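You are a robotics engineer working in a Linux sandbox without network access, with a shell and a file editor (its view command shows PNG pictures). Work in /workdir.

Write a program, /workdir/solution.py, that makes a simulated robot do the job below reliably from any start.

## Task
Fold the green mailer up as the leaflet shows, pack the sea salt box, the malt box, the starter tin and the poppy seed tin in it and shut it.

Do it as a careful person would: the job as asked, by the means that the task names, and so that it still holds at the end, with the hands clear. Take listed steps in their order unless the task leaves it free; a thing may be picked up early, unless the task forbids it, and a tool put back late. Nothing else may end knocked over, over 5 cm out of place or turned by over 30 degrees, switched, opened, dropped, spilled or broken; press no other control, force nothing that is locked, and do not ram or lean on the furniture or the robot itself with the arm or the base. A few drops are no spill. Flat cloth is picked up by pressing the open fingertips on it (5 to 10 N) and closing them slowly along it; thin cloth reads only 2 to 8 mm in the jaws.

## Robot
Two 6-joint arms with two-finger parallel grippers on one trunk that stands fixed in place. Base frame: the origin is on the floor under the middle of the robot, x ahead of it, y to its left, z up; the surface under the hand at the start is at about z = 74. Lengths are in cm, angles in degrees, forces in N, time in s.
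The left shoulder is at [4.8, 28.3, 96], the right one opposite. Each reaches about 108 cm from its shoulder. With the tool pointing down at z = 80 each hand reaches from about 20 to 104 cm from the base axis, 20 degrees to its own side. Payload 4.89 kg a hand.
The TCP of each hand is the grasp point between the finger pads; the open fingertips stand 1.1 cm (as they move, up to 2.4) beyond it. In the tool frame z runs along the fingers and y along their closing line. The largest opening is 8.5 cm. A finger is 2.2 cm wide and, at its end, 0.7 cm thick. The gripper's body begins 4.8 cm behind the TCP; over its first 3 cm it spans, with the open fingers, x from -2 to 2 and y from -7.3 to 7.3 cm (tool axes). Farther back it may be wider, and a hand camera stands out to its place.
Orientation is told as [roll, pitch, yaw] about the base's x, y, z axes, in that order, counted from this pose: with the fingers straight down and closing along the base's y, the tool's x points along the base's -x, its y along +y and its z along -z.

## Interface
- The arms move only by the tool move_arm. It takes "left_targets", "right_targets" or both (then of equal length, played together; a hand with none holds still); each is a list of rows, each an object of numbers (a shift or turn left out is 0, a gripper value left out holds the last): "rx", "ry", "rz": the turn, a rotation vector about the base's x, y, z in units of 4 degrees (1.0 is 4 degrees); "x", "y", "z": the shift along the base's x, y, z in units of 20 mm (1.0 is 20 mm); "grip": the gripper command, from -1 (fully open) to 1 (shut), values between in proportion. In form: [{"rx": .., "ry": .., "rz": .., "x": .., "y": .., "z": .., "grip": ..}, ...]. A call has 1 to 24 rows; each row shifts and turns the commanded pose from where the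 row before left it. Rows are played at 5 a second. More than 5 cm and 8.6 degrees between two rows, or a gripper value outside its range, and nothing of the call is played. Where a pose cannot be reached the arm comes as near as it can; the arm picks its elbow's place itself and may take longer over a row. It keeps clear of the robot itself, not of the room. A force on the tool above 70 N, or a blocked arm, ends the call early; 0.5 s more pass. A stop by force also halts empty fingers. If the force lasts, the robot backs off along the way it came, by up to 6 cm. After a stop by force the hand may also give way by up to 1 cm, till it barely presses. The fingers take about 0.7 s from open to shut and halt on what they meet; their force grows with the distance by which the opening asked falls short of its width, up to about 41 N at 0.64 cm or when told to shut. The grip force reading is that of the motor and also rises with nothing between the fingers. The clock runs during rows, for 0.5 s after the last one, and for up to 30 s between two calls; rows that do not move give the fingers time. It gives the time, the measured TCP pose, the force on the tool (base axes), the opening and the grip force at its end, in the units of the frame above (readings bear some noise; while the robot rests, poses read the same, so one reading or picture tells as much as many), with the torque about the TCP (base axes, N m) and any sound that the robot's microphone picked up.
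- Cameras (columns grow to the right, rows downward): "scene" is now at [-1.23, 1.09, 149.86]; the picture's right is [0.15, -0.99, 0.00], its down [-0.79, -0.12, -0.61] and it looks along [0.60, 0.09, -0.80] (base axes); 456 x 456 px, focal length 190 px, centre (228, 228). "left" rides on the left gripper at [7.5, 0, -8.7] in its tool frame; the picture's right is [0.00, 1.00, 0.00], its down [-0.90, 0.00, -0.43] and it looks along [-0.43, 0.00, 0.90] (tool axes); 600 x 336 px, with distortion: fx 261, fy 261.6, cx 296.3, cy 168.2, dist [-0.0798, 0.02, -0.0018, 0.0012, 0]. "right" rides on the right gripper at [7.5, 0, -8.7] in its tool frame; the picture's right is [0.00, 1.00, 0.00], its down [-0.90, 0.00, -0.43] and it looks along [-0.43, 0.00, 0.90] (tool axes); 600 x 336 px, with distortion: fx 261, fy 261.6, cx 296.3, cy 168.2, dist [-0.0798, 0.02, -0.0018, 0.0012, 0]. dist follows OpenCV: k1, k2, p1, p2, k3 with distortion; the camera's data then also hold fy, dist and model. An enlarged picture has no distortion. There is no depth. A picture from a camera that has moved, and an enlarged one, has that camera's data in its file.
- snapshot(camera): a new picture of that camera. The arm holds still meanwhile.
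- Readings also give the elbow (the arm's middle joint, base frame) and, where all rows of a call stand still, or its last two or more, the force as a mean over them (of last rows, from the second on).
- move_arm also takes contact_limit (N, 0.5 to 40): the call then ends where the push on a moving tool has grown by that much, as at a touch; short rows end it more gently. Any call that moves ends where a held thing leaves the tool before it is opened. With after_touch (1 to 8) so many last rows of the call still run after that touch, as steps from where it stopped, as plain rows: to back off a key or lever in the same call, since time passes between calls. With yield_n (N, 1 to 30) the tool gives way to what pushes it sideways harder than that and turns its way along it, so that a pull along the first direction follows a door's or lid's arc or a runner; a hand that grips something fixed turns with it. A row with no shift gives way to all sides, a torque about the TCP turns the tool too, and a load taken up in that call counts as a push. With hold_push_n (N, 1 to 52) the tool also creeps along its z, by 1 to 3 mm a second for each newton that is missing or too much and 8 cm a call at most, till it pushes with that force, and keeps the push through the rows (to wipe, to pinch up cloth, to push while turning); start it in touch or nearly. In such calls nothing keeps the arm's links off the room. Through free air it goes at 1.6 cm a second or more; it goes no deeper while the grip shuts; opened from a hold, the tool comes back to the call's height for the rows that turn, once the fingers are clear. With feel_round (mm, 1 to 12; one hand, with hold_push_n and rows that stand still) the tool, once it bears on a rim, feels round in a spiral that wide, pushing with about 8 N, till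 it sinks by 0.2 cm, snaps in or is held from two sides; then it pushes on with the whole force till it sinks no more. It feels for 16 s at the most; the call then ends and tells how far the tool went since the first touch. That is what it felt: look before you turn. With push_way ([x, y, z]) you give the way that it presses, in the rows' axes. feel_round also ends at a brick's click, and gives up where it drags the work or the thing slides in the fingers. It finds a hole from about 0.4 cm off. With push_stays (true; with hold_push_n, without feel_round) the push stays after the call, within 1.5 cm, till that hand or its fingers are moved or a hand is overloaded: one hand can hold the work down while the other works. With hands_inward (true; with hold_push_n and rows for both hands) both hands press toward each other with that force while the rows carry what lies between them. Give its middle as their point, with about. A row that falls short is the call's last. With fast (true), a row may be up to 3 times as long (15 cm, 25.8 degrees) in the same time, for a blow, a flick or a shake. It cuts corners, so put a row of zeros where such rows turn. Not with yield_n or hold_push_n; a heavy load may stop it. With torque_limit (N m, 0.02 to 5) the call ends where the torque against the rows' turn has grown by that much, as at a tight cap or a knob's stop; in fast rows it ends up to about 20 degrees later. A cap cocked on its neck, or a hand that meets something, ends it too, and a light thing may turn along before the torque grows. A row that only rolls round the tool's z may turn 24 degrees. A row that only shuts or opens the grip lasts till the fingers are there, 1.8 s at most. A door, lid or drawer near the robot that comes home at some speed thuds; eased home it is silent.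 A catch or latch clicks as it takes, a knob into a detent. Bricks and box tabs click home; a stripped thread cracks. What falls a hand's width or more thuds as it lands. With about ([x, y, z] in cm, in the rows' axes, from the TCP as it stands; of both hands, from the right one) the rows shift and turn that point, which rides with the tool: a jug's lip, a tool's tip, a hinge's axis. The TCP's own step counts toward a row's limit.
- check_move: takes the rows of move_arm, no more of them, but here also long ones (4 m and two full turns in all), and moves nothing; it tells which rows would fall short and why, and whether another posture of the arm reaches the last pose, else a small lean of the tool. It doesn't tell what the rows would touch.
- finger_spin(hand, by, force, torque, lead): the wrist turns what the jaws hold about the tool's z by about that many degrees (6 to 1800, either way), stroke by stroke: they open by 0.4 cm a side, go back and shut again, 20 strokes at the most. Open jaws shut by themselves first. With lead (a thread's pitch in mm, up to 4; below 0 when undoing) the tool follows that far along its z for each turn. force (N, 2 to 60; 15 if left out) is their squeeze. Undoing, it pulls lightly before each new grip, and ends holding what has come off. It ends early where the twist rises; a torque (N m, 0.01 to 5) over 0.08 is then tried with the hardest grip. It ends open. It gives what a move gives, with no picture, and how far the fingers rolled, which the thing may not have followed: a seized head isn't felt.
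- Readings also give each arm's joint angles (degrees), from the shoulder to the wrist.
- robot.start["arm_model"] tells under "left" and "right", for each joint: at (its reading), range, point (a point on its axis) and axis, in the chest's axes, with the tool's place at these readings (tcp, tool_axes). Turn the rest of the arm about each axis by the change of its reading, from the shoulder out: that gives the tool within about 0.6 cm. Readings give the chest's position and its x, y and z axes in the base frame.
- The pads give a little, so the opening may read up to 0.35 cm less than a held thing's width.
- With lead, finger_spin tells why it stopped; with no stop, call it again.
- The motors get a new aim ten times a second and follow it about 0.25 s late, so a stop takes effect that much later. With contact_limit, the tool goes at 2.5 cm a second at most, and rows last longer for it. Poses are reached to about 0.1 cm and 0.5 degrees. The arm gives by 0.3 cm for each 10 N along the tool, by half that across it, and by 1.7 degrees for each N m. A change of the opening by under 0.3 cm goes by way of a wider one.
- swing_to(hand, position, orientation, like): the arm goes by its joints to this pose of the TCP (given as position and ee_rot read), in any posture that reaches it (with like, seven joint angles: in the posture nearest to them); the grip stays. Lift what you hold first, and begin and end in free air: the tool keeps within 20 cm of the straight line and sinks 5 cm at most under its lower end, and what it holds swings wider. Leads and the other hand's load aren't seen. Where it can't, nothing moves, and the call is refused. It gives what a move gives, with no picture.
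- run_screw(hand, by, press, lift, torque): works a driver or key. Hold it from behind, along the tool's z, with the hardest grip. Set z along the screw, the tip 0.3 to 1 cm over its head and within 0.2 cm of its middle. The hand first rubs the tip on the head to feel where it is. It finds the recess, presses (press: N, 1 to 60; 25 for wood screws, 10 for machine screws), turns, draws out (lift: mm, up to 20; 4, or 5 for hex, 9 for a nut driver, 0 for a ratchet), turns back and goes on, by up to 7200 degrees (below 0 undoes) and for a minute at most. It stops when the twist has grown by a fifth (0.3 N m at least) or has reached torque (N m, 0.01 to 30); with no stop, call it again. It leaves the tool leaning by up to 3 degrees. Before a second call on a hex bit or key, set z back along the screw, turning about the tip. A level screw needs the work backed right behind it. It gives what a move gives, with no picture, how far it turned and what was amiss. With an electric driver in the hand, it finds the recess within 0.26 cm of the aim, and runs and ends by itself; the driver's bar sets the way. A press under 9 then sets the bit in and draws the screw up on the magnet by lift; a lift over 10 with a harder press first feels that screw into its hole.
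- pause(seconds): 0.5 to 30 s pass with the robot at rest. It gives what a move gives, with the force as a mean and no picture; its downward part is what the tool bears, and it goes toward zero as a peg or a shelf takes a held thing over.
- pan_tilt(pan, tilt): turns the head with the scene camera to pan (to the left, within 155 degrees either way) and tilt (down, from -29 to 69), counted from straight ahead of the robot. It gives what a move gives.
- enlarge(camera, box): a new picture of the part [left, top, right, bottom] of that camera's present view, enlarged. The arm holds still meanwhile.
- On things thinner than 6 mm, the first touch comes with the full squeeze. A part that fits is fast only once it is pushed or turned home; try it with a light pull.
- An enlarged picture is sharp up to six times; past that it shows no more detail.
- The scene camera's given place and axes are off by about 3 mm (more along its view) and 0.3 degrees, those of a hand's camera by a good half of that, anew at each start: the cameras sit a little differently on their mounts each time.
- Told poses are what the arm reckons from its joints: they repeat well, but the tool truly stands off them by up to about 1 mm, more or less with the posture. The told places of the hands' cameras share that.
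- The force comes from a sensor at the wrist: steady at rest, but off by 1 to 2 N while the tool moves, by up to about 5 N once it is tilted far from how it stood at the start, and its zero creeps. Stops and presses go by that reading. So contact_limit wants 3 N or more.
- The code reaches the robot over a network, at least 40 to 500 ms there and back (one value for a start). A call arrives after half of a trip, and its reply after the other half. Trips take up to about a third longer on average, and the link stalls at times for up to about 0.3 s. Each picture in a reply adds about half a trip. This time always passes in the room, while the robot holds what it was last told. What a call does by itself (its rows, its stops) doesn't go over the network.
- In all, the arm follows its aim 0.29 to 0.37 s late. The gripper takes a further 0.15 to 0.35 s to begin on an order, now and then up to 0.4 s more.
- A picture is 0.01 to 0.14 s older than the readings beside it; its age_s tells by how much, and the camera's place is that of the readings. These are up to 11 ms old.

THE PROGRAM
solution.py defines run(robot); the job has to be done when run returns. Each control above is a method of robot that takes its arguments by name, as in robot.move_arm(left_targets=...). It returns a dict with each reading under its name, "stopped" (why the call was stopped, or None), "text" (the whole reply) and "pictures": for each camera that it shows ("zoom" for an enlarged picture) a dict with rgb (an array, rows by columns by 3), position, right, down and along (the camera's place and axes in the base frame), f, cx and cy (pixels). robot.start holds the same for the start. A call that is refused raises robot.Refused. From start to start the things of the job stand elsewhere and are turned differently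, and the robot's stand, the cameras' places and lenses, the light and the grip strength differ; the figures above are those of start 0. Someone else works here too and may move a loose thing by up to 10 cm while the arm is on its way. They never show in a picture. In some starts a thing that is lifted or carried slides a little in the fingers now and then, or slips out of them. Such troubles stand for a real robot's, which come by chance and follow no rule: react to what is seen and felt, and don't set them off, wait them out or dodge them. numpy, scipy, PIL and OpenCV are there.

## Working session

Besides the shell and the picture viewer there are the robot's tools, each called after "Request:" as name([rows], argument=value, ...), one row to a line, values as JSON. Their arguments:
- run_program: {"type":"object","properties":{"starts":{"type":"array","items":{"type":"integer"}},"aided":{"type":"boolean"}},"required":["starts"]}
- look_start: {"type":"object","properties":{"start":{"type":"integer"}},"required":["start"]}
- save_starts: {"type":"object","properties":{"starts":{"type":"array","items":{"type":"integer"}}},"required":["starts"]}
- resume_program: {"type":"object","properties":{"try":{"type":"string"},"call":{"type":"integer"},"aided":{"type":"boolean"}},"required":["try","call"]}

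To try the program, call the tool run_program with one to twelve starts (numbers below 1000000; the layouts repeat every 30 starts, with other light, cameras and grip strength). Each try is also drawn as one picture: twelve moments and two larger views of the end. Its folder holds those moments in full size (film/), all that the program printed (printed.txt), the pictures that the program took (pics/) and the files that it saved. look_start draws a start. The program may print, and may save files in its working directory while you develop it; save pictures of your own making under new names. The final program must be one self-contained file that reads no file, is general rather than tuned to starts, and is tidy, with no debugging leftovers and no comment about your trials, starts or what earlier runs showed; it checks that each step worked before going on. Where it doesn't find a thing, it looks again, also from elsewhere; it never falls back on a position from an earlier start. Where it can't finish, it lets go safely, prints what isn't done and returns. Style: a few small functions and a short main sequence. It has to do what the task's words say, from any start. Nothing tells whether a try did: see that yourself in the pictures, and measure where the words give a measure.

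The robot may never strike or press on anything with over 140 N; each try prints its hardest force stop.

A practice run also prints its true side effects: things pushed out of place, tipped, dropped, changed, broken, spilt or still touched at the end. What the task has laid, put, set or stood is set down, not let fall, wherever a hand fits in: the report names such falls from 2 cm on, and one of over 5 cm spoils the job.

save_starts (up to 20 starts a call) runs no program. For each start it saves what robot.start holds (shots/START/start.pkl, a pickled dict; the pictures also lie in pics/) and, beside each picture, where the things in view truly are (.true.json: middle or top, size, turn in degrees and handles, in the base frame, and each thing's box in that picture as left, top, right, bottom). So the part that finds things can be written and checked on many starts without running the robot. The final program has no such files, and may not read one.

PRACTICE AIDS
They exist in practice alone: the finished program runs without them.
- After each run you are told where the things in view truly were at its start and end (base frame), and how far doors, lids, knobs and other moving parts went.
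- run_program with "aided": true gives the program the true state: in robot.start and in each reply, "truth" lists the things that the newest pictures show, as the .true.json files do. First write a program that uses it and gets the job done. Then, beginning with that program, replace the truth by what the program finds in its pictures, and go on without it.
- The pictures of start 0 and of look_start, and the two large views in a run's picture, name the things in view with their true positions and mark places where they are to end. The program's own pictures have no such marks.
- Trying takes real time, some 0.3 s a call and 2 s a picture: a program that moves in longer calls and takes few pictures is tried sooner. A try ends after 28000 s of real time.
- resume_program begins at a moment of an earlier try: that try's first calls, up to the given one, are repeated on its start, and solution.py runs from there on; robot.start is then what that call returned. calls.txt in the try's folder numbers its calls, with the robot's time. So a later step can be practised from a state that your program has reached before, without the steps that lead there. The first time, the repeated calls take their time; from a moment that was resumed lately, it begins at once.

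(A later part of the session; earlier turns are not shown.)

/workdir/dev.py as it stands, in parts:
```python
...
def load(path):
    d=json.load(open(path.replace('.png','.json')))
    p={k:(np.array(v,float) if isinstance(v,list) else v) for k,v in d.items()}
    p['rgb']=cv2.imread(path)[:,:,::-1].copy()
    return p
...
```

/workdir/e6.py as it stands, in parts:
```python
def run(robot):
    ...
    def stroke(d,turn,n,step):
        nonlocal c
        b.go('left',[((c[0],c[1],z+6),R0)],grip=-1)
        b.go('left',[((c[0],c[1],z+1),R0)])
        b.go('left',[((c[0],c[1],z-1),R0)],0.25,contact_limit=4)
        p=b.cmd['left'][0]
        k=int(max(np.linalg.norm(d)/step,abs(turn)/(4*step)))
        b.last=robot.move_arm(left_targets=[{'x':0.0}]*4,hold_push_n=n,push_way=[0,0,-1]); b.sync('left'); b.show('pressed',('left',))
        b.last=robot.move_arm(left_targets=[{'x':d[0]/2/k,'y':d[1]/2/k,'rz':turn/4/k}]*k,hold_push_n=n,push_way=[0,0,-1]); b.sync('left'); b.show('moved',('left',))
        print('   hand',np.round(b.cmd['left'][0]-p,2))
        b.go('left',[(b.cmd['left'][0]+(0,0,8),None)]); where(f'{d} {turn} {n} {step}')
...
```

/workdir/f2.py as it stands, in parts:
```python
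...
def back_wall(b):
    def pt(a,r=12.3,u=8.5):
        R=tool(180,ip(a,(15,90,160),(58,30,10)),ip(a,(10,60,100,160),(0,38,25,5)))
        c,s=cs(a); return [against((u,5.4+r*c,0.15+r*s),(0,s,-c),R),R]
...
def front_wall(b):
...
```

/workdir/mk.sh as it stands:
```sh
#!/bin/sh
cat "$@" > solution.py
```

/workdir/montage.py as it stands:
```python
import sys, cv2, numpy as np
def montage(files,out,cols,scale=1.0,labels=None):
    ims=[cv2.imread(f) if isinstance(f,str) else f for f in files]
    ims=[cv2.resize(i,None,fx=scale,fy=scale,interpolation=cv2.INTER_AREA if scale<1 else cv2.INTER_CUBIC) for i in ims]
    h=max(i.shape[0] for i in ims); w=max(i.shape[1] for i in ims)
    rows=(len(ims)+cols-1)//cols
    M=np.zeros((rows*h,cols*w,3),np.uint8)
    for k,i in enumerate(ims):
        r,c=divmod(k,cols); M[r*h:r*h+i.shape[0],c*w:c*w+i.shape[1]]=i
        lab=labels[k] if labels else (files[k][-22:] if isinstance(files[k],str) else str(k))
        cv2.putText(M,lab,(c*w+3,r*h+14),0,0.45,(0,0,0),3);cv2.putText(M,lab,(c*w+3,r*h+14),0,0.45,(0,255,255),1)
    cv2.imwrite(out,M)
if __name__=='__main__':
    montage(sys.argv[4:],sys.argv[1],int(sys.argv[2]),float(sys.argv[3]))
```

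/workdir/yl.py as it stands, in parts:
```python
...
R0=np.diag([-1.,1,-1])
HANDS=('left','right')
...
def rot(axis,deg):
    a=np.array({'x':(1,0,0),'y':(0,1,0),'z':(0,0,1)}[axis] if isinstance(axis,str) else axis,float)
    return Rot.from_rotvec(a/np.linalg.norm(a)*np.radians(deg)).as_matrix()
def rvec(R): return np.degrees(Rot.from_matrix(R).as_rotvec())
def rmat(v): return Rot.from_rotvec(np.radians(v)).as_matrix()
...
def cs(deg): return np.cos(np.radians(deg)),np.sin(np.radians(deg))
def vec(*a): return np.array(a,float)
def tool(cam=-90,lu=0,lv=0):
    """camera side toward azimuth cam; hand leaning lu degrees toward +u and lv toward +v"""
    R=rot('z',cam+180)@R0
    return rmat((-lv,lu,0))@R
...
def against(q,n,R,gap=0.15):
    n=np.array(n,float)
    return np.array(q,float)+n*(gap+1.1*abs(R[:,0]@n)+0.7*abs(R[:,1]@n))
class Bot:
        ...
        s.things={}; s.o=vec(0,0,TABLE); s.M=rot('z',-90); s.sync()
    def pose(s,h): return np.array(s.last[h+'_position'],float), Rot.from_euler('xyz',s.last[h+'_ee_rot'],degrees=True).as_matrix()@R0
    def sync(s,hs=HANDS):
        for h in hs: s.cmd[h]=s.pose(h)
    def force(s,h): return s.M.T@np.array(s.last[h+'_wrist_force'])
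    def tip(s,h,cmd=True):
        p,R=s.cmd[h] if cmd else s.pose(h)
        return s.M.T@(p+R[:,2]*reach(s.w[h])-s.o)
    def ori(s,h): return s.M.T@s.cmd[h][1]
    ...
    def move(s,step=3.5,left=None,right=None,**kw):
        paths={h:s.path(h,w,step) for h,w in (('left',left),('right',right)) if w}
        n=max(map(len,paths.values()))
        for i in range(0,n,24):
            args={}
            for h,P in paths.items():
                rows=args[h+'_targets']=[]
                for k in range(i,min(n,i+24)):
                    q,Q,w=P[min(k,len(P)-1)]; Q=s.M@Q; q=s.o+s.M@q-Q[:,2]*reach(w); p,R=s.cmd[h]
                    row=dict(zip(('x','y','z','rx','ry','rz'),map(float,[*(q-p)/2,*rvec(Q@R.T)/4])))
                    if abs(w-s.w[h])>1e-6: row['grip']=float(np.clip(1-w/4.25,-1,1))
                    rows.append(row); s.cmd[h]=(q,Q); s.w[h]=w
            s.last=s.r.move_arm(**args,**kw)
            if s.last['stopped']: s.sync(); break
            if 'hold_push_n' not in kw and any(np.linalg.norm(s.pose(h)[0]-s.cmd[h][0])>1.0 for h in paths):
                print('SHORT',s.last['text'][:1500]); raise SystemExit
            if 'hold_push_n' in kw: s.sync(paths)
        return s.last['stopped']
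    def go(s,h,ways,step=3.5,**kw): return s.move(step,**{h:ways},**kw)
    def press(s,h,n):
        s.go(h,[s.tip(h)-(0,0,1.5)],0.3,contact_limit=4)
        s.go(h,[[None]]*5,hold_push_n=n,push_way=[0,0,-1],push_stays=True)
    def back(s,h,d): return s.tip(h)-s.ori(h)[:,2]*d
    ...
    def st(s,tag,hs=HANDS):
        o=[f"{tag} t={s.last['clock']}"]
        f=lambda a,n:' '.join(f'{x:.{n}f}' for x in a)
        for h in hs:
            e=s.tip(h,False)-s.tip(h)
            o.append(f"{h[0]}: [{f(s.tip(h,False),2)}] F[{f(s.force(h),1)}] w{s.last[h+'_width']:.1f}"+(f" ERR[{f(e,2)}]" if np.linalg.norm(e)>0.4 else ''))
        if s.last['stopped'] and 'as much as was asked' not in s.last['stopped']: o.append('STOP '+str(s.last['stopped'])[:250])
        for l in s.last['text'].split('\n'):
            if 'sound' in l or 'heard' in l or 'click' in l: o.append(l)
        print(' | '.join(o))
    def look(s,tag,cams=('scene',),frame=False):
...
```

```bash
cd /workdir && cat > kin.py <<'EOF'
import pickle,numpy as np
from yl import *
S=pickle.load(open('/workdir/shots/13/start.pkl','rb'))
class Arm:
    def __init__(s,h,S=S):
        m=S['arm_model'][h]; I=[0,1,3,4,5,6]
        s.at=np.array(m['at'])[I]; s.rng=np.array(m['range'])[I]; s.pt=np.array(m['point'])[I]+(0,0,96); s.ax=np.array(m['axis'])[I]
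        s.p=np.array(m['tcp'])+(0,0,96); s.R=np.array(m['tool_axes']).T; s.q=s.at.copy()
    def fk(s,q):
        R=np.eye(3); t=np.zeros(3); P=[]; A=[]
        for p,a,d in zip(s.pt,s.ax,q-s.at):
            P.append(R@p+t); A.append(R@a); r=rot(a,d); t=R@(p-r@p)+t; R=R@r
        return R@s.p+t,R@s.R,np.array(P),np.array(A)
    def ik(s,p,R):
        q=s.q.copy()
        for i in range(60):
            x,Q,P,A=s.fk(q); e=np.r_[p-x,np.radians(rvec(R@Q.T))*30]
            if np.linalg.norm(e)<0.01: break
            J=np.c_[np.cross(A,x-P),A*30].T
            d=np.degrees(J.T@np.linalg.solve(J@J.T+0.5*np.eye(6),e)); q=np.clip(q+d*min(1,10/abs(d).max()),*s.rng.T)
        s.q=q; s.P=P
        return np.linalg.norm(e)
class Mock:
    """dry run: kinematics only"""
    class Refused(Exception): pass
    def __init__(s):
        s.arm={h:Arm(h) for h in HANDS}; s.cmd={h:(a.p.copy(),a.R.copy()) for h,a in s.arm.items()}; s.w={h:8.5 for h in HANDS}; s.log={h:[] for h in HANDS}; s.start=s.reply(); s.hook=None
    def reply(s):
        r={'stopped':None,'text':'','clock':0}
        for h,(p,R) in s.cmd.items(): r.update({h+'_position':p,h+'_ee_rot':Rot.from_matrix(R@R0.T).as_euler('xyz',degrees=True),h+'_width':s.w[h],h+'_wrist_force':[0,0,0]})
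        return r
    def move_arm(s,**kw):
        n=len(kw.get('left_targets') or kw.get('right_targets'))
        for i in range(n):
            for h in HANDS:
                if h+'_targets' not in kw: continue
                r=kw[h+'_targets'][i]; p,R=s.cmd[h]; d=2*vec(*[r.get(k,0) for k in 'xyz']); w=4*vec(*[r.get('r'+k,0) for k in 'xyz'])
                assert np.linalg.norm(d)<=5 and np.linalg.norm(w)<=8.6,(d,w)
                if 'contact_limit' in kw: d=d*0.5
                s.cmd[h]=(p+d,rmat(w)@R)
                if 'grip' in r: s.w[h]=(1-r['grip'])*4.25
                e=s.arm[h].ik(*s.cmd[h]); s.log[h].append((e,*s.arm[h].q))
            if s.hook: s.hook()
        r=s.reply()
        if 'contact_limit' in kw: r['stopped']='as much as was asked'
        return r
    def pause(s,**kw): return s.reply()
    def report(s,tag):
        o=[]
        for h in HANDS:
            L=np.array(s.log[h]); s.log[h]=[]
            if not len(L): continue
            q=L[:,1:]; rng=s.arm[h].rng; w=[]
            if L[:,0].max()>0.1: w.append(f'ERR {L[:,0].max():.1f}')
            if q[:,2].min()<30: w.append(f'elbow {q[:,2].min():.0f}')
            if abs(q[:,4]).min()<25 or abs(q[:,4]).max()>155: w.append(f'j5 {q[:,4].min():.0f}..{q[:,4].max():.0f}')
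            for j in (0,1,3,5):
                if (q[:,j]-rng[j,0]).min()<10 or (rng[j,1]-q[:,j]).min()<10: w.append(f'j{j} {q[:,j].min():.0f}..{q[:,j].max():.0f}')
            if w: o.append(h+': '+' '.join(w))
        if o: print(tag,o)
def dry(x,y=0,yaw=-90):
    m=Mock(); b=Bot(m); b.o=vec(x,y,74); b.M=rot('z',yaw)
    b.look=lambda tag,*a,**k:m.report(f'x={x} y={y} {tag}'); b.st=lambda tag,*a:m.report(f'x={x} y={y} {tag}')
    return m,b
EOF
cat > t.py <<'EOF'
from kin import *
exec(open('f2.py').read())
for x,y in ((67.3,0),):
    m,b=dry(x,y); back_wall(b); front_wall(b)
import glob
for i in range(0,30,3):
    s=pickle.load(open(f'shots/{i}/start.pkl','rb')); print(i,s['chest position'],s['left_position'],s['right_position'],s['head pan, tilt'],np.round(s['pictures']['scene']['position'],0))
EOF
python t.py
```

```text
x=67.3 y=0 up70 ['right: ERR 14.4 elbow 2']
x=67.3 y=0 rel ['right: ERR 2.2 elbow 2']
x=67.3 y=0 125 ['right: ERR 17.2 elbow 2']
x=67.3 y=0 rel ['right: elbow 29']
0 [-0.0, -0.02, 96.0] [56.78, 24.2, 98.43] [70.73, -38.09, 102.24] [8.4, 52.7] [ -1.   1. 150.]
3 [-0.01, -0.02, 95.99] [59.47, 30.09, 102.3] [53.94, -15.24, 103.54] [1.4, 38.1] [  0.   0. 152.]
6 [-0.01, -0.01, 96.01] [54.56, 12.76, 99.26] [49.84, -33.44, 106.23] [-11.2, 38.4] [ -0.  -2. 152.]
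9 [-0.0, 0.0, 95.99] [70.31, 37.39, 100.82] [52.13, -20.61, 105.93] [1.3, 38.7] [ -0.   0. 152.]
12 [0.0, -0.0, 95.99] [51.71, 21.69, 99.62] [70.99, -28.17, 101.75] [0.0, 41.5] [ -0.   0. 151.]
15 [0.0, 0.01, 95.99] [54.92, 11.31, 101.25] [68.88, -33.65, 102.85] [-5.2, 44.6] [ -0.  -1. 151.]
18 [0.02, 0.01, 96.0] [54.05, 30.15, 99.05] [67.71, -18.16, 102.64] [14.1, 46.1] [ -1.   2. 151.]
21 [0.01, -0.0, 95.99] [66.75, 21.94, 101.52] [60.52, -31.95, 99.45] [1.4, 47.1] [ -1.   0. 151.]
24 [-0.0, 0.0, 96.01] [71.54, 33.83, 98.72] [58.65, -25.09, 99.19] [-0.7, 32.5] [  0.  -0. 153.]
27 [0.03, 0.01, 96.01] [60.91, 37.2, 103.91] [71.12, -22.17, 98.97] [8.7, 54.4] [ -1.   1. 150.]
```

```bash
cd /workdir && cat > t.py <<'EOF'
from kin import *
M=rot('z',-90)
for x,y in ((72,0),(72,-6),(68,0)):
  print(x,y)
  for a,r in ((5,12.3),(30,12.3),(50,12.3),(70,12.3),(90,12.3),(110,12.3)):
    c,s=cs(a); o=[]
    for lu in (30,45,58):
        A=Arm('right'); best=None
        for lv in range(-30,50,3):
            R=M@tool(180,lu,lv); p=vec(x,y,74)+M@vec(9,5.4+r*c+s,r*s+1-c*0.5)-R[:,2]*2.39
            e=A.ik(p,R)
            if e<0.1 and A.q[2]>20: best=(lv,int(A.q[4]))
            elif best: break
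        o.append((lu,best))
    print(' ',a,o)
EOF
python t.py
```

```text
72 0
  5 [(30, (9, 59)), (45, (12, 45)), (58, (15, 33))]
  30 [(30, (12, 59)), (45, (15, 45)), (58, (15, 33))]
  50 [(30, (15, 59)), (45, (21, 45)), (58, (21, 34))]
  70 [(30, (21, 59)), (45, (27, 46)), (58, (27, 36))]
  90 [(30, (30, 59)), (45, (33, 47)), (58, (36, 38))]
  110 [(30, (39, 59)), (45, (45, 49)), (58, (45, 41))]
72 -6
  5 [(30, (12, 60)), (45, (15, 46)), (58, (15, 35))]
  30 [(30, (15, 60)), (45, (15, 46)), (58, (18, 36))]
  50 [(30, (18, 60)), (45, (21, 47)), (58, (21, 37))]
  70 [(30, (24, 60)), (45, (27, 48)), (58, (27, 39))]
  90 [(30, (33, 61)), (45, (36, 50)), (58, (36, 41))]
  110 [(30, (42, 62)), (45, (45, 52)), (58, (45, 44))]
68 0
  5 [(30, (18, 59)), (45, (21, 45)), (58, (21, 34))]
  30 [(30, (21, 59)), (45, (24, 46)), (58, (24, 35))]
  50 [(30, (24, 59)), (45, (27, 46)), (58, (30, 37))]
  70 [(30, (30, 59)), (45, (33, 47)), (58, (36, 38))]
  90 [(30, (39, 59)), (45, (42, 48)), (58, (45, 41))]
  110 [(30, (48, 59)), (45, (48, 49)), (58, (48, 41))]
```

```bash
cd /workdir && sed -i 's/R=tool(180,ip(a,(15,90,160),(58,30,10)),ip(a,(10,60,100,160),(0,38,25,5)))/R=tool(180,ip(a,(30,100,160),(58,35,10)),ip(a,(10,50,100,160),(0,16,26,5)))/' f2.py && cat > t.py <<'EOF'
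from kin import *
exec(open('f2.py').read())
for x,y in ((64,0),(72,0),(72,6),(72,-6)):
    m,b=dry(x,y); back_wall(b); front_wall(b)
EOF
python t.py; ./mk.sh yl.py f2.py
```

```text
(no output)
```

Request:
resume_program(try="runs/017_start13", call=24, aided=true)

```text
start 13: the program ran to its end; ended at 116 s after 44 calls; force stops 0; side effects: none; picture: runs/021_start13/film.png
truly, at the start (base frame, cm): green mailer middle [73.3, -0.8, 74.1], turned -92.0 degrees; sea salt box middle [98.5, 17.3, 74.9], turned -87.0 degrees; green mailer inside top [73.7, -0.8, 74.3], turned -92.0 degrees; malt box middle [95.3, -21.2, 74.9], turned -102.0 degrees; starter tin middle [73.9, 34.3, 74.9], turned 20.0 degrees; poppy seed tin middle [79.3, -27.0, 74.9], turned -51.0 degrees; green mailer right inner wall middle [72.7, -19.9, 74.1], turned to 0.0 degrees (shut 90.0, open 0.0); green mailer right wall top middle [72.8, -16.6, 74.1], turned to 0.0 degrees (shut 90.0, open 0.0); green mailer right front ear middle [64.6, -11.9, 74.1], turned to -0.0 degrees (shut 90.0, open 0.0); green mailer right outer wall middle [72.9, -13.2, 74.1], turned to -0.0 degrees (shut 90.0, open 0.0); green mailer right back ear middle [81.2, -12.5, 74.1], turned to 0.0 degrees (shut 90.0, open 0.0); green mailer left front ear middle [65.3, 10.8, 74.1], turned to -0.0 degrees (shut 90.0, open 0.0); green mailer front wall middle [64.8, -0.6, 74.1], turned to 0.0 degrees (shut 90.0, open 0.0); green mailer left wall top middle [73.7, 14.9, 74.1], turned to 0.0 degrees (shut 90.0, open 0.0); green mailer left inner wall middle [73.8, 18.3, 74.1], turned to 0.0 degrees (shut 90.0, open 0.0); green mailer left outer wall middle [73.6, 11.6, 74.1], turned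 to -0.0 degrees (shut 90.0, open 0.0)
truly, at the end (base frame, cm): green mailer middle [65.3, 1.1, 74.1], turned -92.0 degrees; sea salt box middle [98.5, 17.3, 74.9], turned -87.0 degrees; green mailer inside top [65.7, 1.1, 74.3], turned -92.0 degrees; malt box middle [95.3, -21.2, 74.9], turned -102.0 degrees; starter tin middle [73.9, 34.3, 74.9], turned 20.0 degrees; poppy seed tin middle [79.3, -27.0, 74.9], turned -51.0 degrees; green mailer left lid wing middle [74.0, 11.2, 85.2], turned to 0.0 degrees (shut 90.0, open 0.0); green mailer left front ear middle [59.1, 12.7, 76.7], turned to 1.2 degrees (shut 90.0, open 0.0); green mailer left back ear middle [72.0, 12.2, 77.0], turned to -0.5 degrees (shut 90.0, open 0.0); green mailer left outer wall middle [65.9, 13.5, 74.2], turned to 0.1 degrees (shut 90.0, open 0.0); green mailer left wall top middle [66.0, 16.9, 74.2], turned to -0.7 degrees (shut 90.0, open 0.0); green mailer left inner wall middle [66.1, 20.2, 74.2], turned to 0.7 degrees (shut 90.0, open 0.0); green mailer lid middle [73.6, 0.7, 85.1], turned to 0.5 degrees (shut 90.0, open 0.0); green mailer right front ear middle [58.1, -10.0, 76.7], turned to 0.2 degrees (shut 90.0, open 0.0); green mailer front wall middle [58.5, 1.4, 76.8], turned to 62.1 degrees (shut 90.0, open 0.0); green mailer back wall middle [71.5, 0.8, 77.1], turned to 75.2 degrees (shut 90.0, open 0.0)
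truly, parts that move: green mailer right inner wall turns from 90 (shut) to 0 (open) degrees: 0 at the start, 0 to 0.1 on the way, 0.1 at the end; green mailer right wall top turns from 90 (shut) to 0 (open) degrees: 0 at the start, -0.1 to 0 on the way, -0.1 at the end; green mailer right front ear turns from 90 (shut) to 0 (open) degrees: -0 at the start, -0 to 0.2 on the way, 0.2 at the end; green mailer right outer wall turns from 90 (shut) to 0 (open) degrees: -0 at the start, -0 to 0.1 on the way, 0 at the end; green mailer right back ear turns from 90 (shut) to 0 (open) degrees: 0 at the start, -9.2 to 0 on the way, -0.5 at the end; green mailer left front ear turns from 90 (shut) to 0 (open) degrees: -0 at the start, -0 to 1.4 on the way, 1.2 at the end; green mailer front wall turns from 90 (shut) to 0 (open) degrees: 0 at the start, -2.8 to 120.6 on the way, 62.1 at the end; green mailer left wall top turns from 90 (shut) to 0 (open) degrees: 0 at the start, -0.7 to 0 on the way, -0.7 at the end
  LOOK start: [67.3, 0.0, 74.2] yaw -90.0 tilt 0  
under t=46.1 | l: [-3.09 -11.18 -0.31] F[0.7 0.1 1.9] w0.0 | r: [9.53 17.54 1.37] F[2.0 -1.9 -5.9] w0.0
hold t=54.9 | l: [-0.99 -0.37 0.99] F[1.4 3.2 10.2] w8.1 | r: [9.56 17.53 1.29] F[2.6 -1.3 -7.4] w0.0
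  LOOK held: [-0.3 -0.2  0.1] yaw -88.0 tilt 0  BW=9 LID=5 RLW=24
up40 t=57.7 | l: [-1.03 -0.36 0.95] F[0.7 2.3 13.9] w8.2 | r: [9.53 15.61 7.07] F[3.2 -0.7 -7.6] w0.0
  LOOK 40: [-0.4 -0.2  0.1] yaw -88.0 tilt 0  BW=32 LID=8 RLW=29
up70 t=60.2 | l: [-1.05 -0.39 0.96] F[0.2 2.8 14.1] w8.2 | r: [8.26 10.51 11.41] F[2.9 0.2 -6.1] w0.0
  LOOK 70: [-0.4 -0.2  0.1] yaw -88.0 tilt 0  BW=67 LID=7 RLW=18
up115 t=63.4 | l: [-1.04 -0.40 0.96] F[-0.9 2.2 15.1] w8.2 | r: [6.99 1.06 11.72] F[1.5 -0.5 -2.8] w0.0
  LOOK 115: [-0.4 -0.3  0.1] yaw -88.0 tilt 0  BW=111 LID=6 RLW=13
  LOOK rel: [-0.4 -0.3  0.1] yaw -88.0 tilt 0  BW=54 LID=10 RLW=8
125 t=79.5 | l: [-17.60 -0.01 0.81] F[-0.7 -2.0 18.0] w6.7 | r: [-0.03 -0.94 10.77] F[0.4 -0.2 -1.6] w0.0
  LOOK 125: [-1.4 -1.4  0.2] yaw -92.0 tilt 0  BW=116 LID=4 RLW=10
slid t=81.6 | l: [-17.60 -0.01 0.81] F[-0.6 -2.0 18.3] w6.7 | r: [-0.01 3.43 4.99] F[1.3 0.1 -1.9] w0.0
140 t=83.8 | l: [-17.60 -0.01 0.81] F[-0.8 -2.0 18.6] w6.7 | r: [0.00 2.05 4.12] F[1.2 0.8 0.6] w0.0
  LOOK 140: [-1.4 -1.5  0.1] yaw -92.0 tilt 0  BW=123 RLW=10
150 t=86.5 | l: [-17.60 -0.01 0.81] F[-0.6 -2.3 18.4] w6.7 | r: [-0.01 1.28 3.39] F[-0.2 2.6 0.3] w0.0
  LOOK 150: [-1.4 -1.5  0.1] yaw -92.0 tilt 0  BW=135 RLW=10
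160 t=89.2 | l: [-17.60 -0.01 0.81] F[-0.6 -1.6 17.8] w6.7 | r: [-0.01 0.95 2.98] F[0.3 4.9 10.5] w0.0 ERR[-0.01 0.26 0.57]
  LOOK 160: [-1.4 -1.5  0.1] yaw -92.0 tilt 0  BW=141 LBE=-9 RBE=-9 RLW=10
  LOOK rel: [-1.4 -1.5  0.2] yaw -92.0 tilt 0  BW=78 RLW=10
  LOOK mid: [65.8, 1.4, 74.2] yaw -92.0 tilt 0  RLW=10
hold t=105.8 | l: [-4.01 1.28 0.65] F[0.1 -3.2 15.3] w0.0 | r: [4.87 -14.95 -1.79] F[0.3 -0.3 -1.0] w0.0
120 t=110.2 | l: [-4.04 1.54 0.66] F[-0.1 5.0 16.7] w0.0 | r: [5.00 -4.35 4.24] F[-0.3 -3.9 -0.8] w0.0
  LOOK 120: [ 0.5 -0.2  0.1] yaw -93.0 tilt 0  BW=75 FW=121
  LOOK free: [ 0.3 -0.5  0.1] yaw -92.0 tilt 0  BW=75 FW=62
```

```bash
cd /workdir
tail -8 runs/021_start13/calls.txt; cat > f3.py <<'EOF'
ip=np.interp
def sides(s): return ('right','left') if s>0 else ('left','right')
def pinch_front(b,s):
    """the hand of side s takes the front wall"""
    h=sides(s)[0]; R=tool(90-90*s,20*s,0)
    b.go(h,[[(7*s,-6.6,11),R,6.5],(4.5*s,-6.6,3.6)])
    b.go(h,[[(4.5*s,-5.4,3.6),R,1.5],[None,None,0],[None],[None],[None]],0.4); b.st('pinch')
def ear(b,s,e):
    """e: +1 back, -1 front"""
    h=sides(s)[0]
    def pt(a):
        c,n=cs(a); R=tool(-90,45*s,e*ip(a,(0,70,160),(10,0,-15)))
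        return [against((s*(9+3.5*c),e*((5.8 if e>0 else 5.4)-3.5*n),2.0),(s*n,e*c,0),R),R,0]
    q,R,_=pt(-25)
    b.go(h,[[q+(6*s,0,5),R,0],q+(4*s,0,0),q])
    b.go(h,[pt(a) for a in range(-15,166,10)],1.5); b.st('ear'); b.look('ear')
    b.go(h,[pt(a) for a in range(155,64,-15)],1.5)
    b.go(h,[b.tip(h)+(7*s,0,3)]); b.look('rel')
def run(robot):
    b=Bot(robot); b.look('start',frame=True)
    b.w={'left':0,'right':0}
    b.go('right',[b.tip('right')+(0,-2,4),(9,-8,12)])
    pinch_front(b,1); b.look('pinched')
    b.go('left',[b.back('left',14),(-22,0,12)])
    b.go('right',[b.tip('right')+(0,6,0)],1); b.st('shift'); b.look('shift',frame=True)
    ear(b,-1,1); ear(b,-1,-1); b.look('ears',('left',))
EOF
./mk.sh yl.py f3.py; cat > t.py <<'EOF'
from kin import *
exec(open('f3.py').read())
for x,y in ((70,0),(78,0),(78,6),(78,-6)):
    m,b=dry(x,y); pinch_front(b,1); ear(b,-1,1); ear(b,-1,-1)
EOF
python t.py
```

```text
61 101.9 s move_arm
62 103.9 s move_arm
63 105.8 s move_arm
64 110.2 s move_arm
65 110.5 s enlarge
66 112.9 s move_arm
67 115.4 s move_arm
68 115.7 s enlarge
```

Request:
resume_program(try="runs/021_start13", call=66, aided=true)

```text
start 13: the program ran to its end; ended at 154 s after 22 calls; force stops 0; side effects: kit box front is still touched; picture: runs/022_start13/film.png
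truly, at the start (base frame, cm): green mailer middle [73.3, -0.8, 74.1], turned -92.0 degrees; sea salt box middle [98.5, 17.3, 74.9], turned -87.0 degrees; green mailer inside top [73.7, -0.8, 74.3], turned -92.0 degrees; malt box middle [95.3, -21.2, 74.9], turned -102.0 degrees; starter tin middle [73.9, 34.3, 74.9], turned 20.0 degrees; poppy seed tin middle [79.3, -27.0, 74.9], turned -51.0 degrees; green mailer right inner wall middle [72.7, -19.9, 74.1], turned to 0.0 degrees (shut 90.0, open 0.0); green mailer right wall top middle [72.8, -16.6, 74.1], turned to 0.0 degrees (shut 90.0, open 0.0); green mailer right front ear middle [64.6, -11.9, 74.1], turned to -0.0 degrees (shut 90.0, open 0.0); green mailer right outer wall middle [72.9, -13.2, 74.1], turned to -0.0 degrees (shut 90.0, open 0.0); green mailer right back ear middle [81.2, -12.5, 74.1], turned to 0.0 degrees (shut 90.0, open 0.0); green mailer left front ear middle [65.3, 10.8, 74.1], turned to -0.0 degrees (shut 90.0, open 0.0); green mailer front wall middle [64.8, -0.6, 74.1], turned to 0.0 degrees (shut 90.0, open 0.0); green mailer left wall top middle [73.7, 14.9, 74.1], turned to 0.0 degrees (shut 90.0, open 0.0); green mailer left inner wall middle [73.8, 18.3, 74.1], turned to 0.0 degrees (shut 90.0, open 0.0); green mailer left outer wall middle [73.6, 11.6, 74.1], turned to -0.0 degrees (shut 90.0, open 0.0)
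truly, at the end (base frame, cm): green mailer middle [71.6, 0.5, 74.2], turned -93.0 degrees; sea salt box middle [98.5, 17.3, 74.9], turned -87.0 degrees; green mailer inside top [72.0, 0.4, 74.3], turned -93.0 degrees; poppy seed tin middle [79.3, -27.0, 74.9], turned -51.0 degrees; green mailer front wall middle [66.2, 0.8, 77.2], turned to 89.5 degrees (shut 90.0, open 0.0); green mailer left inner wall middle [72.7, 19.5, 74.2], turned to 0.7 degrees (shut 90.0, open 0.0); green mailer right front ear middle [65.6, -10.6, 77.1], turned to 0.2 degrees (shut 90.0, open 0.0); green mailer left wall top middle [72.5, 16.2, 74.2], turned to -0.7 degrees (shut 90.0, open 0.0); green mailer left outer wall middle [72.3, 12.8, 74.2], turned to 0.2 degrees (shut 90.0, open 0.0); green mailer right outer wall middle [70.9, -11.9, 74.2], turned to 0.1 degrees (shut 90.0, open 0.0); green mailer left front ear middle [69.1, 9.7, 77.1], turned to 88.5 degrees (shut 90.0, open 0.0); green mailer left back ear middle [76.2, 9.5, 77.7], turned to 82.2 degrees (shut 90.0, open 0.0); green mailer back wall middle [78.0, 0.1, 77.1], turned to 71.4 degrees (shut 90.0, open 0.0); green mailer right wall top middle [70.7, -15.3, 74.2], turned to -0.1 degrees (shut 90.0, open 0.0); green mailer right back ear middle [77.3, -11.2, 76.9], turned to -0.5 degrees (shut 90.0, open 0.0); green mailer right lid wing middle [79.6, -10.4, 85.1], turned to 11.9 degrees (shut 90.0, open 0.0)
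truly, parts that move: green mailer right inner wall turns from 90 (shut) to 0 (open) degrees: 0 at the start, 0 to 0.1 on the way, 0.1 at the end; green mailer right wall top turns from 90 (shut) to 0 (open) degrees: 0 at the start, -0.1 to 0 on the way, -0.1 at the end; green mailer right front ear turns from 90 (shut) to 0 (open) degrees: -0 at the start, -0 to 0.2 on the way, 0.2 at the end; green mailer right outer wall turns from 90 (shut) to 0 (open) degrees: -0 at the start, -0 to 0.1 on the way, 0.1 at the end; green mailer right back ear turns from 90 (shut) to 0 (open) degrees: 0 at the start, -9.2 to 0 on the way, -0.5 at the end; green mailer left front ear turns from 90 (shut) to 0 (open) degrees: -0 at the start, -0 to 168.2 on the way, 88.5 at the end; green mailer front wall turns from 90 (shut) to 0 (open) degrees: 0 at the start, -2.8 to 120.6 on the way, 89.5 at the end; green mailer left wall top turns from 90 (shut) to 0 (open) degrees: 0 at the start, -0.7 to 0 on the way, -0.7 at the end
  LOOK start: [65.5, 0.9, 74.1] yaw -93.0 tilt 0  BW=75 FW=62
pinch t=122.3 | l: [-4.59 1.68 0.67] F[-0.6 3.3 16.4] w0.0 | r: [4.44 -5.39 3.62] F[-0.8 -0.9 -1.9] w0.3
  LOOK pinched: [0.  0.  0.1] yaw -93.0 tilt 0  BW=75 FW=90
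shift t=127.5 | l: [-21.95 -0.31 11.26] F[0.1 -0.3 -0.7] w0.0 ERR[0.05 -0.31 -0.74] | r: [4.48 0.66 3.64] F[0.1 -1.2 -1.0] w0.3
  LOOK shift: [71.6, 0.5, 74.2] yaw -93.0 tilt 0  BW=73 FW=90 RLW=12
ear t=135.4 | l: [-5.85 3.42 1.24] F[-1.0 -1.2 -0.7] w0.0 ERR[0.09 -0.31 -0.76] | r: [4.42 -5.43 3.62] F[1.4 -0.4 0.1] w0.3
  LOOK ear: [0.1 0.1 0.2] yaw -94.0 tilt 0  BW=70 FW=89 LBE=156
  LOOK rel: [0.  0.  0.2] yaw -93.0 tilt 0  FW=90 LBE=82
ear t=149.1 | l: [-5.89 -3.65 1.24] F[-1.2 0.3 -1.6] w0.0 ERR[0.04 -0.33 -0.76] | r: [4.42 -5.50 3.62] F[0.3 -1.8 -1.0] w0.3
  LOOK ear: [0.  0.  0.2] yaw -93.0 tilt 0  BW=71 FW=90 LBE=82 LFE=167
  LOOK rel: [0.  0.  0.2] yaw -93.0 tilt 0  BW=71 FW=90 LBE=82 LFE=89
  LOOK ears: [0.  0.  0.1] yaw -93.0 tilt 0  BW=71 FW=90 LBE=82 LFE=89
```

```bash
cd /workdir && tail -3 runs/022_start13/calls.txt; cat > f4.py <<'EOF'
ip=np.interp
def sides(s): return ('right','left') if s>0 else ('left','right')
def jaws(s,inner,outer,lv=-10):
    (a,y),(c,z)=inner,outer
    R=rot('x',-lv)@tool(-90,s*np.degrees(np.arctan2(y-z,c-a)))
    return [vec(s*(a+c)/2,0,(y+z)/2),R,np.hypot(c-a,y-z)-0.7]
def side(b,s):
    h,g=sides(s); R=tool(-90,45*s,0)
    q,Q=b.tip(g),b.ori(g); T=rot('y',-7*s); p=vec(-22*s,0,0)
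    b.move(1.5,**{g:[[p+T@(q-p),T@Q]],h:[[(27*s,0,6),R,0]]}); b.look('tilt',(h,))
    b.go(h,[(26*s,0,1.0),(20.5*s,0,1.0)],1.5); b.st('under')
    b.go(g,[[q,Q]],0.7); b.look('down')
    def pt(a):
        c,n=cs(a); R=tool(-90,s*ip(a,(0,90),(45,40)),ip(a,(30,90),(0,-10)))
        return [against((s*(9.33+11.2*c),0,0.15+11.2*n),(s*n,0,-c),R),R]
    b.go(h,[pt(a) for a in range(10,51,10)],2); b.st(50); b.look(50)
    b.go(h,[pt(a) for a in (60,70,80,90,95)],2); b.st(95); b.look(95)
    for tag,i,o in ((30,(7.3,11.15),(11.3,7.8)),(60,(5.3,9.55),(10.0,5.5)),(90,(4.3,7.05),(9.85,4.2)),(120,(4.5,4.5),(9.85,2.9)),(150,(5.9,2.45),(9.85,2.1)),(170,(7.4,2.0),(9.85,2.0)),(180,(8.15,2.0),(9.85,2.0))):
        b.go(h,[jaws(s,i,o),[None]],0.6); b.st(tag); b.look(tag,('scene',h) if tag in(90,150,180) else ('scene',))
    b.go(h,[[None,None,0],[None],[None],[None]]); b.st('shut'); b.look('shut')
    b.go(h,[[None,None,3],[None],[None],[None]]); b.st('open'); b.look('open')
    b.go(h,[b.back(h,9)]); b.look('off',('scene',h))
def run(robot):
    b=Bot(robot); b.look('start',frame=True)
    b.w={'left':0,'right':0}
    side(b,-1)
EOF
./mk.sh yl.py f4.py
```

```text
86 153.3 s move_arm
87 153.6 s enlarge
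88 154.0 s snapshot
```

Request:
resume_program(try="runs/022_start13", call=86, aided=true)

```text
start 13: the program ran to its end; ended at 192 s after 35 calls; force stops 0; side effects: kit box front is still touched; picture: runs/023_start13/film.png
truly, at the start (base frame, cm): green mailer middle [73.3, -0.8, 74.1], turned -92.0 degrees; sea salt box middle [98.5, 17.3, 74.9], turned -87.0 degrees; green mailer inside top [73.7, -0.8, 74.3], turned -92.0 degrees; malt box middle [95.3, -21.2, 74.9], turned -102.0 degrees; starter tin middle [73.9, 34.3, 74.9], turned 20.0 degrees; poppy seed tin middle [79.3, -27.0, 74.9], turned -51.0 degrees; green mailer right inner wall middle [72.7, -19.9, 74.1], turned to 0.0 degrees (shut 90.0, open 0.0); green mailer right wall top middle [72.8, -16.6, 74.1], turned to 0.0 degrees (shut 90.0, open 0.0); green mailer right front ear middle [64.6, -11.9, 74.1], turned to -0.0 degrees (shut 90.0, open 0.0); green mailer right outer wall middle [72.9, -13.2, 74.1], turned to -0.0 degrees (shut 90.0, open 0.0); green mailer right back ear middle [81.2, -12.5, 74.1], turned to 0.0 degrees (shut 90.0, open 0.0); green mailer left front ear middle [65.3, 10.8, 74.1], turned to -0.0 degrees (shut 90.0, open 0.0); green mailer front wall middle [64.8, -0.6, 74.1], turned to 0.0 degrees (shut 90.0, open 0.0); green mailer left wall top middle [73.7, 14.9, 74.1], turned to 0.0 degrees (shut 90.0, open 0.0); green mailer left inner wall middle [73.8, 18.3, 74.1], turned to 0.0 degrees (shut 90.0, open 0.0); green mailer left outer wall middle [73.6, 11.6, 74.1], turned to -0.0 degrees (shut 90.0, open 0.0)
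truly, at the end (base frame, cm): green mailer middle [71.6, 0.5, 74.2], turned -93.0 degrees; green mailer inside top [72.0, 0.5, 74.3], turned -93.0 degrees; starter tin middle [73.9, 34.3, 74.9], turned 20.0 degrees; green mailer front wall middle [66.2, 0.8, 77.2], turned to 89.2 degrees (shut 90.0, open 0.0); green mailer left inner wall middle [72.2, 11.0, 81.0], turned to 69.0 degrees (shut 90.0, open 0.0); green mailer right front ear middle [65.6, -10.6, 77.1], turned to 0.2 degrees (shut 90.0, open 0.0); green mailer left wall top middle [72.4, 13.6, 79.3], turned to 33.1 degrees (shut 90.0, open 0.0); green mailer left front ear middle [69.1, 9.7, 77.1], turned to 88.6 degrees (shut 90.0, open 0.0); green mailer right outer wall middle [70.9, -11.9, 74.2], turned to 0.6 degrees (shut 90.0, open 0.0); green mailer left outer wall middle [72.3, 11.7, 76.6], turned to 51.4 degrees (shut 90.0, open 0.0); green mailer left lid wing middle [80.8, 10.4, 85.1], turned to 0.9 degrees (shut 90.0, open 0.0); green mailer left back ear middle [76.1, 9.6, 77.6], turned to 82.3 degrees (shut 90.0, open 0.0); green mailer back wall middle [77.9, 0.1, 77.1], turned to 73.7 degrees (shut 90.0, open 0.0); green mailer right wall top middle [70.7, -15.3, 74.2], turned to 1.2 degrees (shut 90.0, open 0.0); green mailer right back ear middle [77.2, -11.2, 76.9], turned to -0.5 degrees (shut 90.0, open 0.0); green mailer lid middle [80.2, 0.0, 85.0], turned to -0.1 degrees (shut 90.0, open 0.0)
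truly, parts that move: green mailer right inner wall turns from 90 (shut) to 0 (open) degrees: 0 at the start, 0 to 0.1 on the way, 0.1 at the end; green mailer right wall top turns from 90 (shut) to 0 (open) degrees: 0 at the start, -0.1 to 2.1 on the way, 1.2 at the end; green mailer right front ear turns from 90 (shut) to 0 (open) degrees: -0 at the start, -0 to 0.2 on the way, 0.2 at the end; green mailer right outer wall turns from 90 (shut) to 0 (open) degrees: -0 at the start, -0 to 2.4 on the way, 0.6 at the end; green mailer right back ear turns from 90 (shut) to 0 (open) degrees: 0 at the start, -0.5 to 0 on the way, -0.5 at the end; green mailer left front ear turns from 90 (shut) to 0 (open) degrees: -0 at the start, -0 to 168.2 on the way, 88.6 at the end; green mailer front wall turns from 90 (shut) to 0 (open) degrees: 0 at the start, 0 to 89.6 on the way, 89.2 at the end; green mailer left wall top turns from 90 (shut) to 0 (open) degrees: 0 at the start, -0.8 to 64.4 on the way, 33.1 at the end
.0 tilt 9  BW=71 FW=84 ROW=2 RWT=2
under t=159.6 | l: [-20.48 -0.04 0.95] F[-0.6 -0.6 -1.0] w0.0 | r: [5.03 -5.45 5.71] F[0.4 -1.2 -2.2] w0.3
  LOOK down: [0.  0.  0.2] yaw -93.0 tilt 0  BW=71 FW=89 LFE=88 LIW=5 LOW=11 LWT=6
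50 t=163.7 | l: [-17.22 0.01 8.06] F[-1.3 -0.8 -1.6] w0.0 | r: [4.39 -5.44 3.64] F[0.7 -0.9 -1.4] w0.3
  LOOK 50: [0.  0.  0.2] yaw -93.0 tilt 0  FW=89 LBE=82 LFE=88 LIW=6 LOW=44 LWT=7
95 t=166.4 | l: [-9.06 0.02 11.30] F[-1.0 -0.5 -1.0] w0.0 | r: [4.40 -5.45 3.63] F[0.8 -1.1 -1.1] w0.3
  LOOK 95: [0.  0.  0.2] yaw -93.0 tilt 0  FW=89 LBE=89 LFE=89 LIW=5 LOW=89 LWT=6
30 t=168.7 | l: [-9.32 -0.01 9.45] F[-1.6 -0.8 0.5] w4.5 | r: [4.41 -5.43 3.62] F[1.6 -1.7 -1.4] w0.3
  LOOK 30: [0.1 0.  0.2] yaw -93.0 tilt 0  FW=89 LBE=91 LFE=90 LIW=12 LOW=90 LWT=13
60 t=171.2 | l: [-7.71 -0.02 7.49] F[-1.6 -0.6 0.6] w5.6 | r: [4.40 -5.45 3.62] F[1.2 -1.6 -1.3] w0.3
  LOOK 60: [0.1 0.  0.2] yaw -93.0 tilt 0  BW=71 FW=89 LBE=94 LFE=90 LIW=13 LOW=90 LWT=41
90 t=173.6 | l: [-7.05 0.00 5.62] F[-0.6 -1.1 1.7] w5.6 | r: [4.40 -5.45 3.61] F[1.3 -0.9 -3.0] w0.3
  LOOK 90: [0.1 0.  0.2] yaw -93.0 tilt 0  BW=72 FW=89 LBE=100 LFE=90 LIW=25 LOW=90 LWT=64
120 t=176.3 | l: [-7.13 0.03 3.74] F[0.4 -0.9 1.8] w4.9 | r: [4.38 -5.43 3.61] F[-0.2 -0.5 -2.3] w0.3
  LOOK 120: [0.  0.  0.2] yaw -93.0 tilt 0  BW=71 FW=89 LBE=96 LFE=90 LIW=68 LOW=90 LWT=54
150 t=178.4 | l: [-7.69 0.12 2.90] F[2.8 -1.4 13.1] w3.4 ERR[0.18 0.12 0.63] | r: [4.38 -5.44 3.61] F[-0.4 0.6 -4.4] w0.3
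  LOOK 150: [0.  0.  0.1] yaw -93.0 tilt 0  BW=71 FW=89 LBE=89 LFE=89 LIW=104 LOW=89 LWT=43
170 t=180.9 | l: [-8.35 0.07 2.49] F[6.9 -0.4 10.0] w2.4 ERR[0.27 0.07 0.49] | r: [4.23 -5.45 3.63] F[-4.5 0.5 -2.7] w0.3
  LOOK 170: [-0.1 -0.   0.2] yaw -93.0 tilt 0  BW=72 FW=89 LFE=90 LIW=118 LOW=90 LWT=43
180 t=183.3 | l: [-8.66 0.02 2.31] F[7.7 -2.2 6.6] w1.9 ERR[0.34 0.02 0.31] | r: [4.18 -5.50 3.62] F[-6.4 0.2 -2.6] w0.3
  LOOK 180: [-0.2 -0.   0.1] yaw -93.0 tilt 0  BW=72 FW=89 LFE=90 LIW=118 LOW=90 LWT=48
shut t=185.8 | l: [-8.71 0.01 2.30] F[7.2 -2.5 8.1] w1.8 ERR[0.29 0.01 0.30] | r: [4.18 -5.50 3.62] F[-6.7 0.3 -3.0] w0.3
  LOOK shut: [-0.2 -0.   0.1] yaw -93.0 tilt 0  BW=73 FW=89 LFE=90 LIW=118 LOW=90 LWT=50
open t=189.3 | l: [-8.53 0.03 2.60] F[10.9 -2.3 12.7] w3.2 ERR[0.47 0.03 0.60] | r: [4.19 -5.47 3.63] F[-8.3 -0.3 -1.4] w0.3
  LOOK open: [-0.2 -0.   0.2] yaw -93.0 tilt 0  BW=74 FW=89 LFE=89 LIW=110 LOW=89 LWT=45
  LOOK off: [0.  0.  0.2] yaw -93.0 tilt 0  BW=74 FW=89 LFE=89 LIW=69 LOW=51 LWT=33
```

```bash
cd /workdir && ls runs/023_start13/pics | grep png | tr '\n' ' '; cat runs/023_start13/calls.txt | tail -37 | awk '{printf "%s %s %s; ", $1,$2,$4}'; Z=$(ls runs/023_start13/pics/*zoom.png | tail -9); L=$(ls runs/023_start13/pics/*left.png | tail -4); set -- $Z; python montage.py v/m.png 3 0.9 $1 $3 $5 $6 $7 $9; python montage.py v/m2.png 2 1 $L
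```

```text
113_scene.png 114_zoom.png 116_left.png 119_zoom.png 122_zoom.png 124_zoom.png 126_zoom.png 128_zoom.png 131_zoom.png 132_left.png 134_zoom.png 136_zoom.png 137_left.png 139_zoom.png 142_zoom.png 143_left.png 145_zoom.png 147_zoom.png 149_zoom.png 150_left.png 85 151.8 move_arm; 86 153.3 move_arm; 87 153.6 snapshot; 88 154.0 enlarge; 89 156.5 move_arm; 90 156.8 snapshot; 91 159.6 move_arm; 92 161.4 move_arm; 93 161.7 enlarge; 94 163.7 move_arm; 95 164.1 enlarge; 96 166.4 move_arm; 97 166.6 enlarge; 98 168.7 move_arm; 99 168.9 enlarge; 100 171.2 move_arm; 101 171.5 enlarge; 102 173.6 move_arm; 103 173.8 enlarge; 104 174.2 snapshot; 105 176.3 move_arm; 106 176.5 enlarge; 107 178.4 move_arm; 108 178.7 enlarge; 109 179.1 snapshot; 110 180.9 move_arm; 111 181.2 enlarge; 112 183.3 move_arm; 113 183.6 enlarge; 114 184.0 snapshot; 115 185.8 move_arm; 116 186.1 enlarge; 117 189.3 move_arm; 118 189.6 enlarge; 119 191.2 move_arm; 120 191.5 enlarge; 121 191.9 snapshot; 
```

View /workdir/v/m2.png

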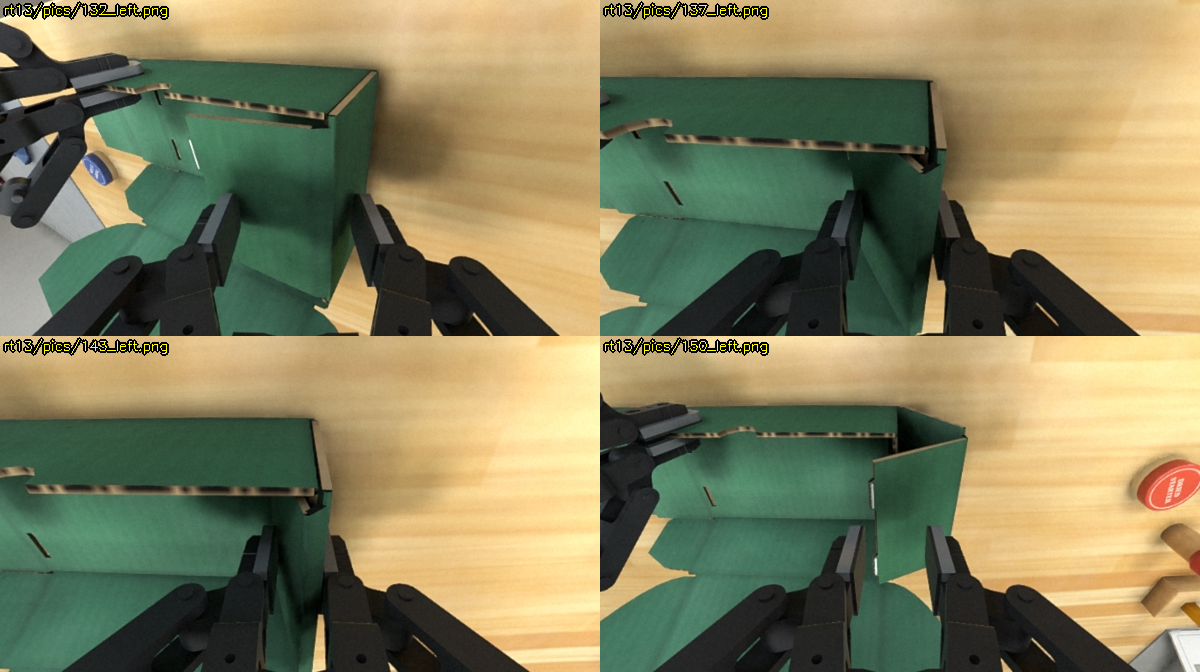

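```bash
cd /workdir
sed -n 40,58p runs/021_start13/calls.txt | awk '{printf "%s %s %s; ", $1,$2,$4}'; cat > f5.py <<'EOF'
def run(robot):
    b=Bot(robot); b.look('start',('left','right'),frame=True)
    b.w={'left':6.5,'right':0}
    for i in range(6):
        d=vec(0,-0.1,-0.3)
        b.go('right',[b.tip('right')+d,[None]],0.15); b.st(i); b.look(i,('left','right'))
        if np.linalg.norm(b.force('right'))>42: break
    R=b.ori('right')
    def pt(a,r=5.2):
        c,s=cs(a); return against((0,5.4+r*c,0.15+r*s),(0,s,-c),R)
    b.go('right',[pt(a) for a in range(150,109,-10)]+[[pt(100,8),tool(180,35,26)],pt(60,10)],2); b.look('rel',('left','right'))
EOF
./mk.sh yl.py f5.py
```

```text
40 67.1 move_arm; 41 67.4 enlarge; 42 71.3 move_arm; 43 72.8 move_arm; 44 74.7 move_arm; 45 79.5 move_arm; 46 79.8 enlarge; 47 81.6 move_arm; 48 83.8 move_arm; 49 84.0 snapshot; 50 84.4 snapshot; 51 86.5 move_arm; 52 86.7 snapshot; 53 87.1 snapshot; 54 89.2 move_arm; 55 89.5 snapshot; 56 89.9 snapshot; 57 93.1 move_arm; 58 93.4 enlarge; 
```

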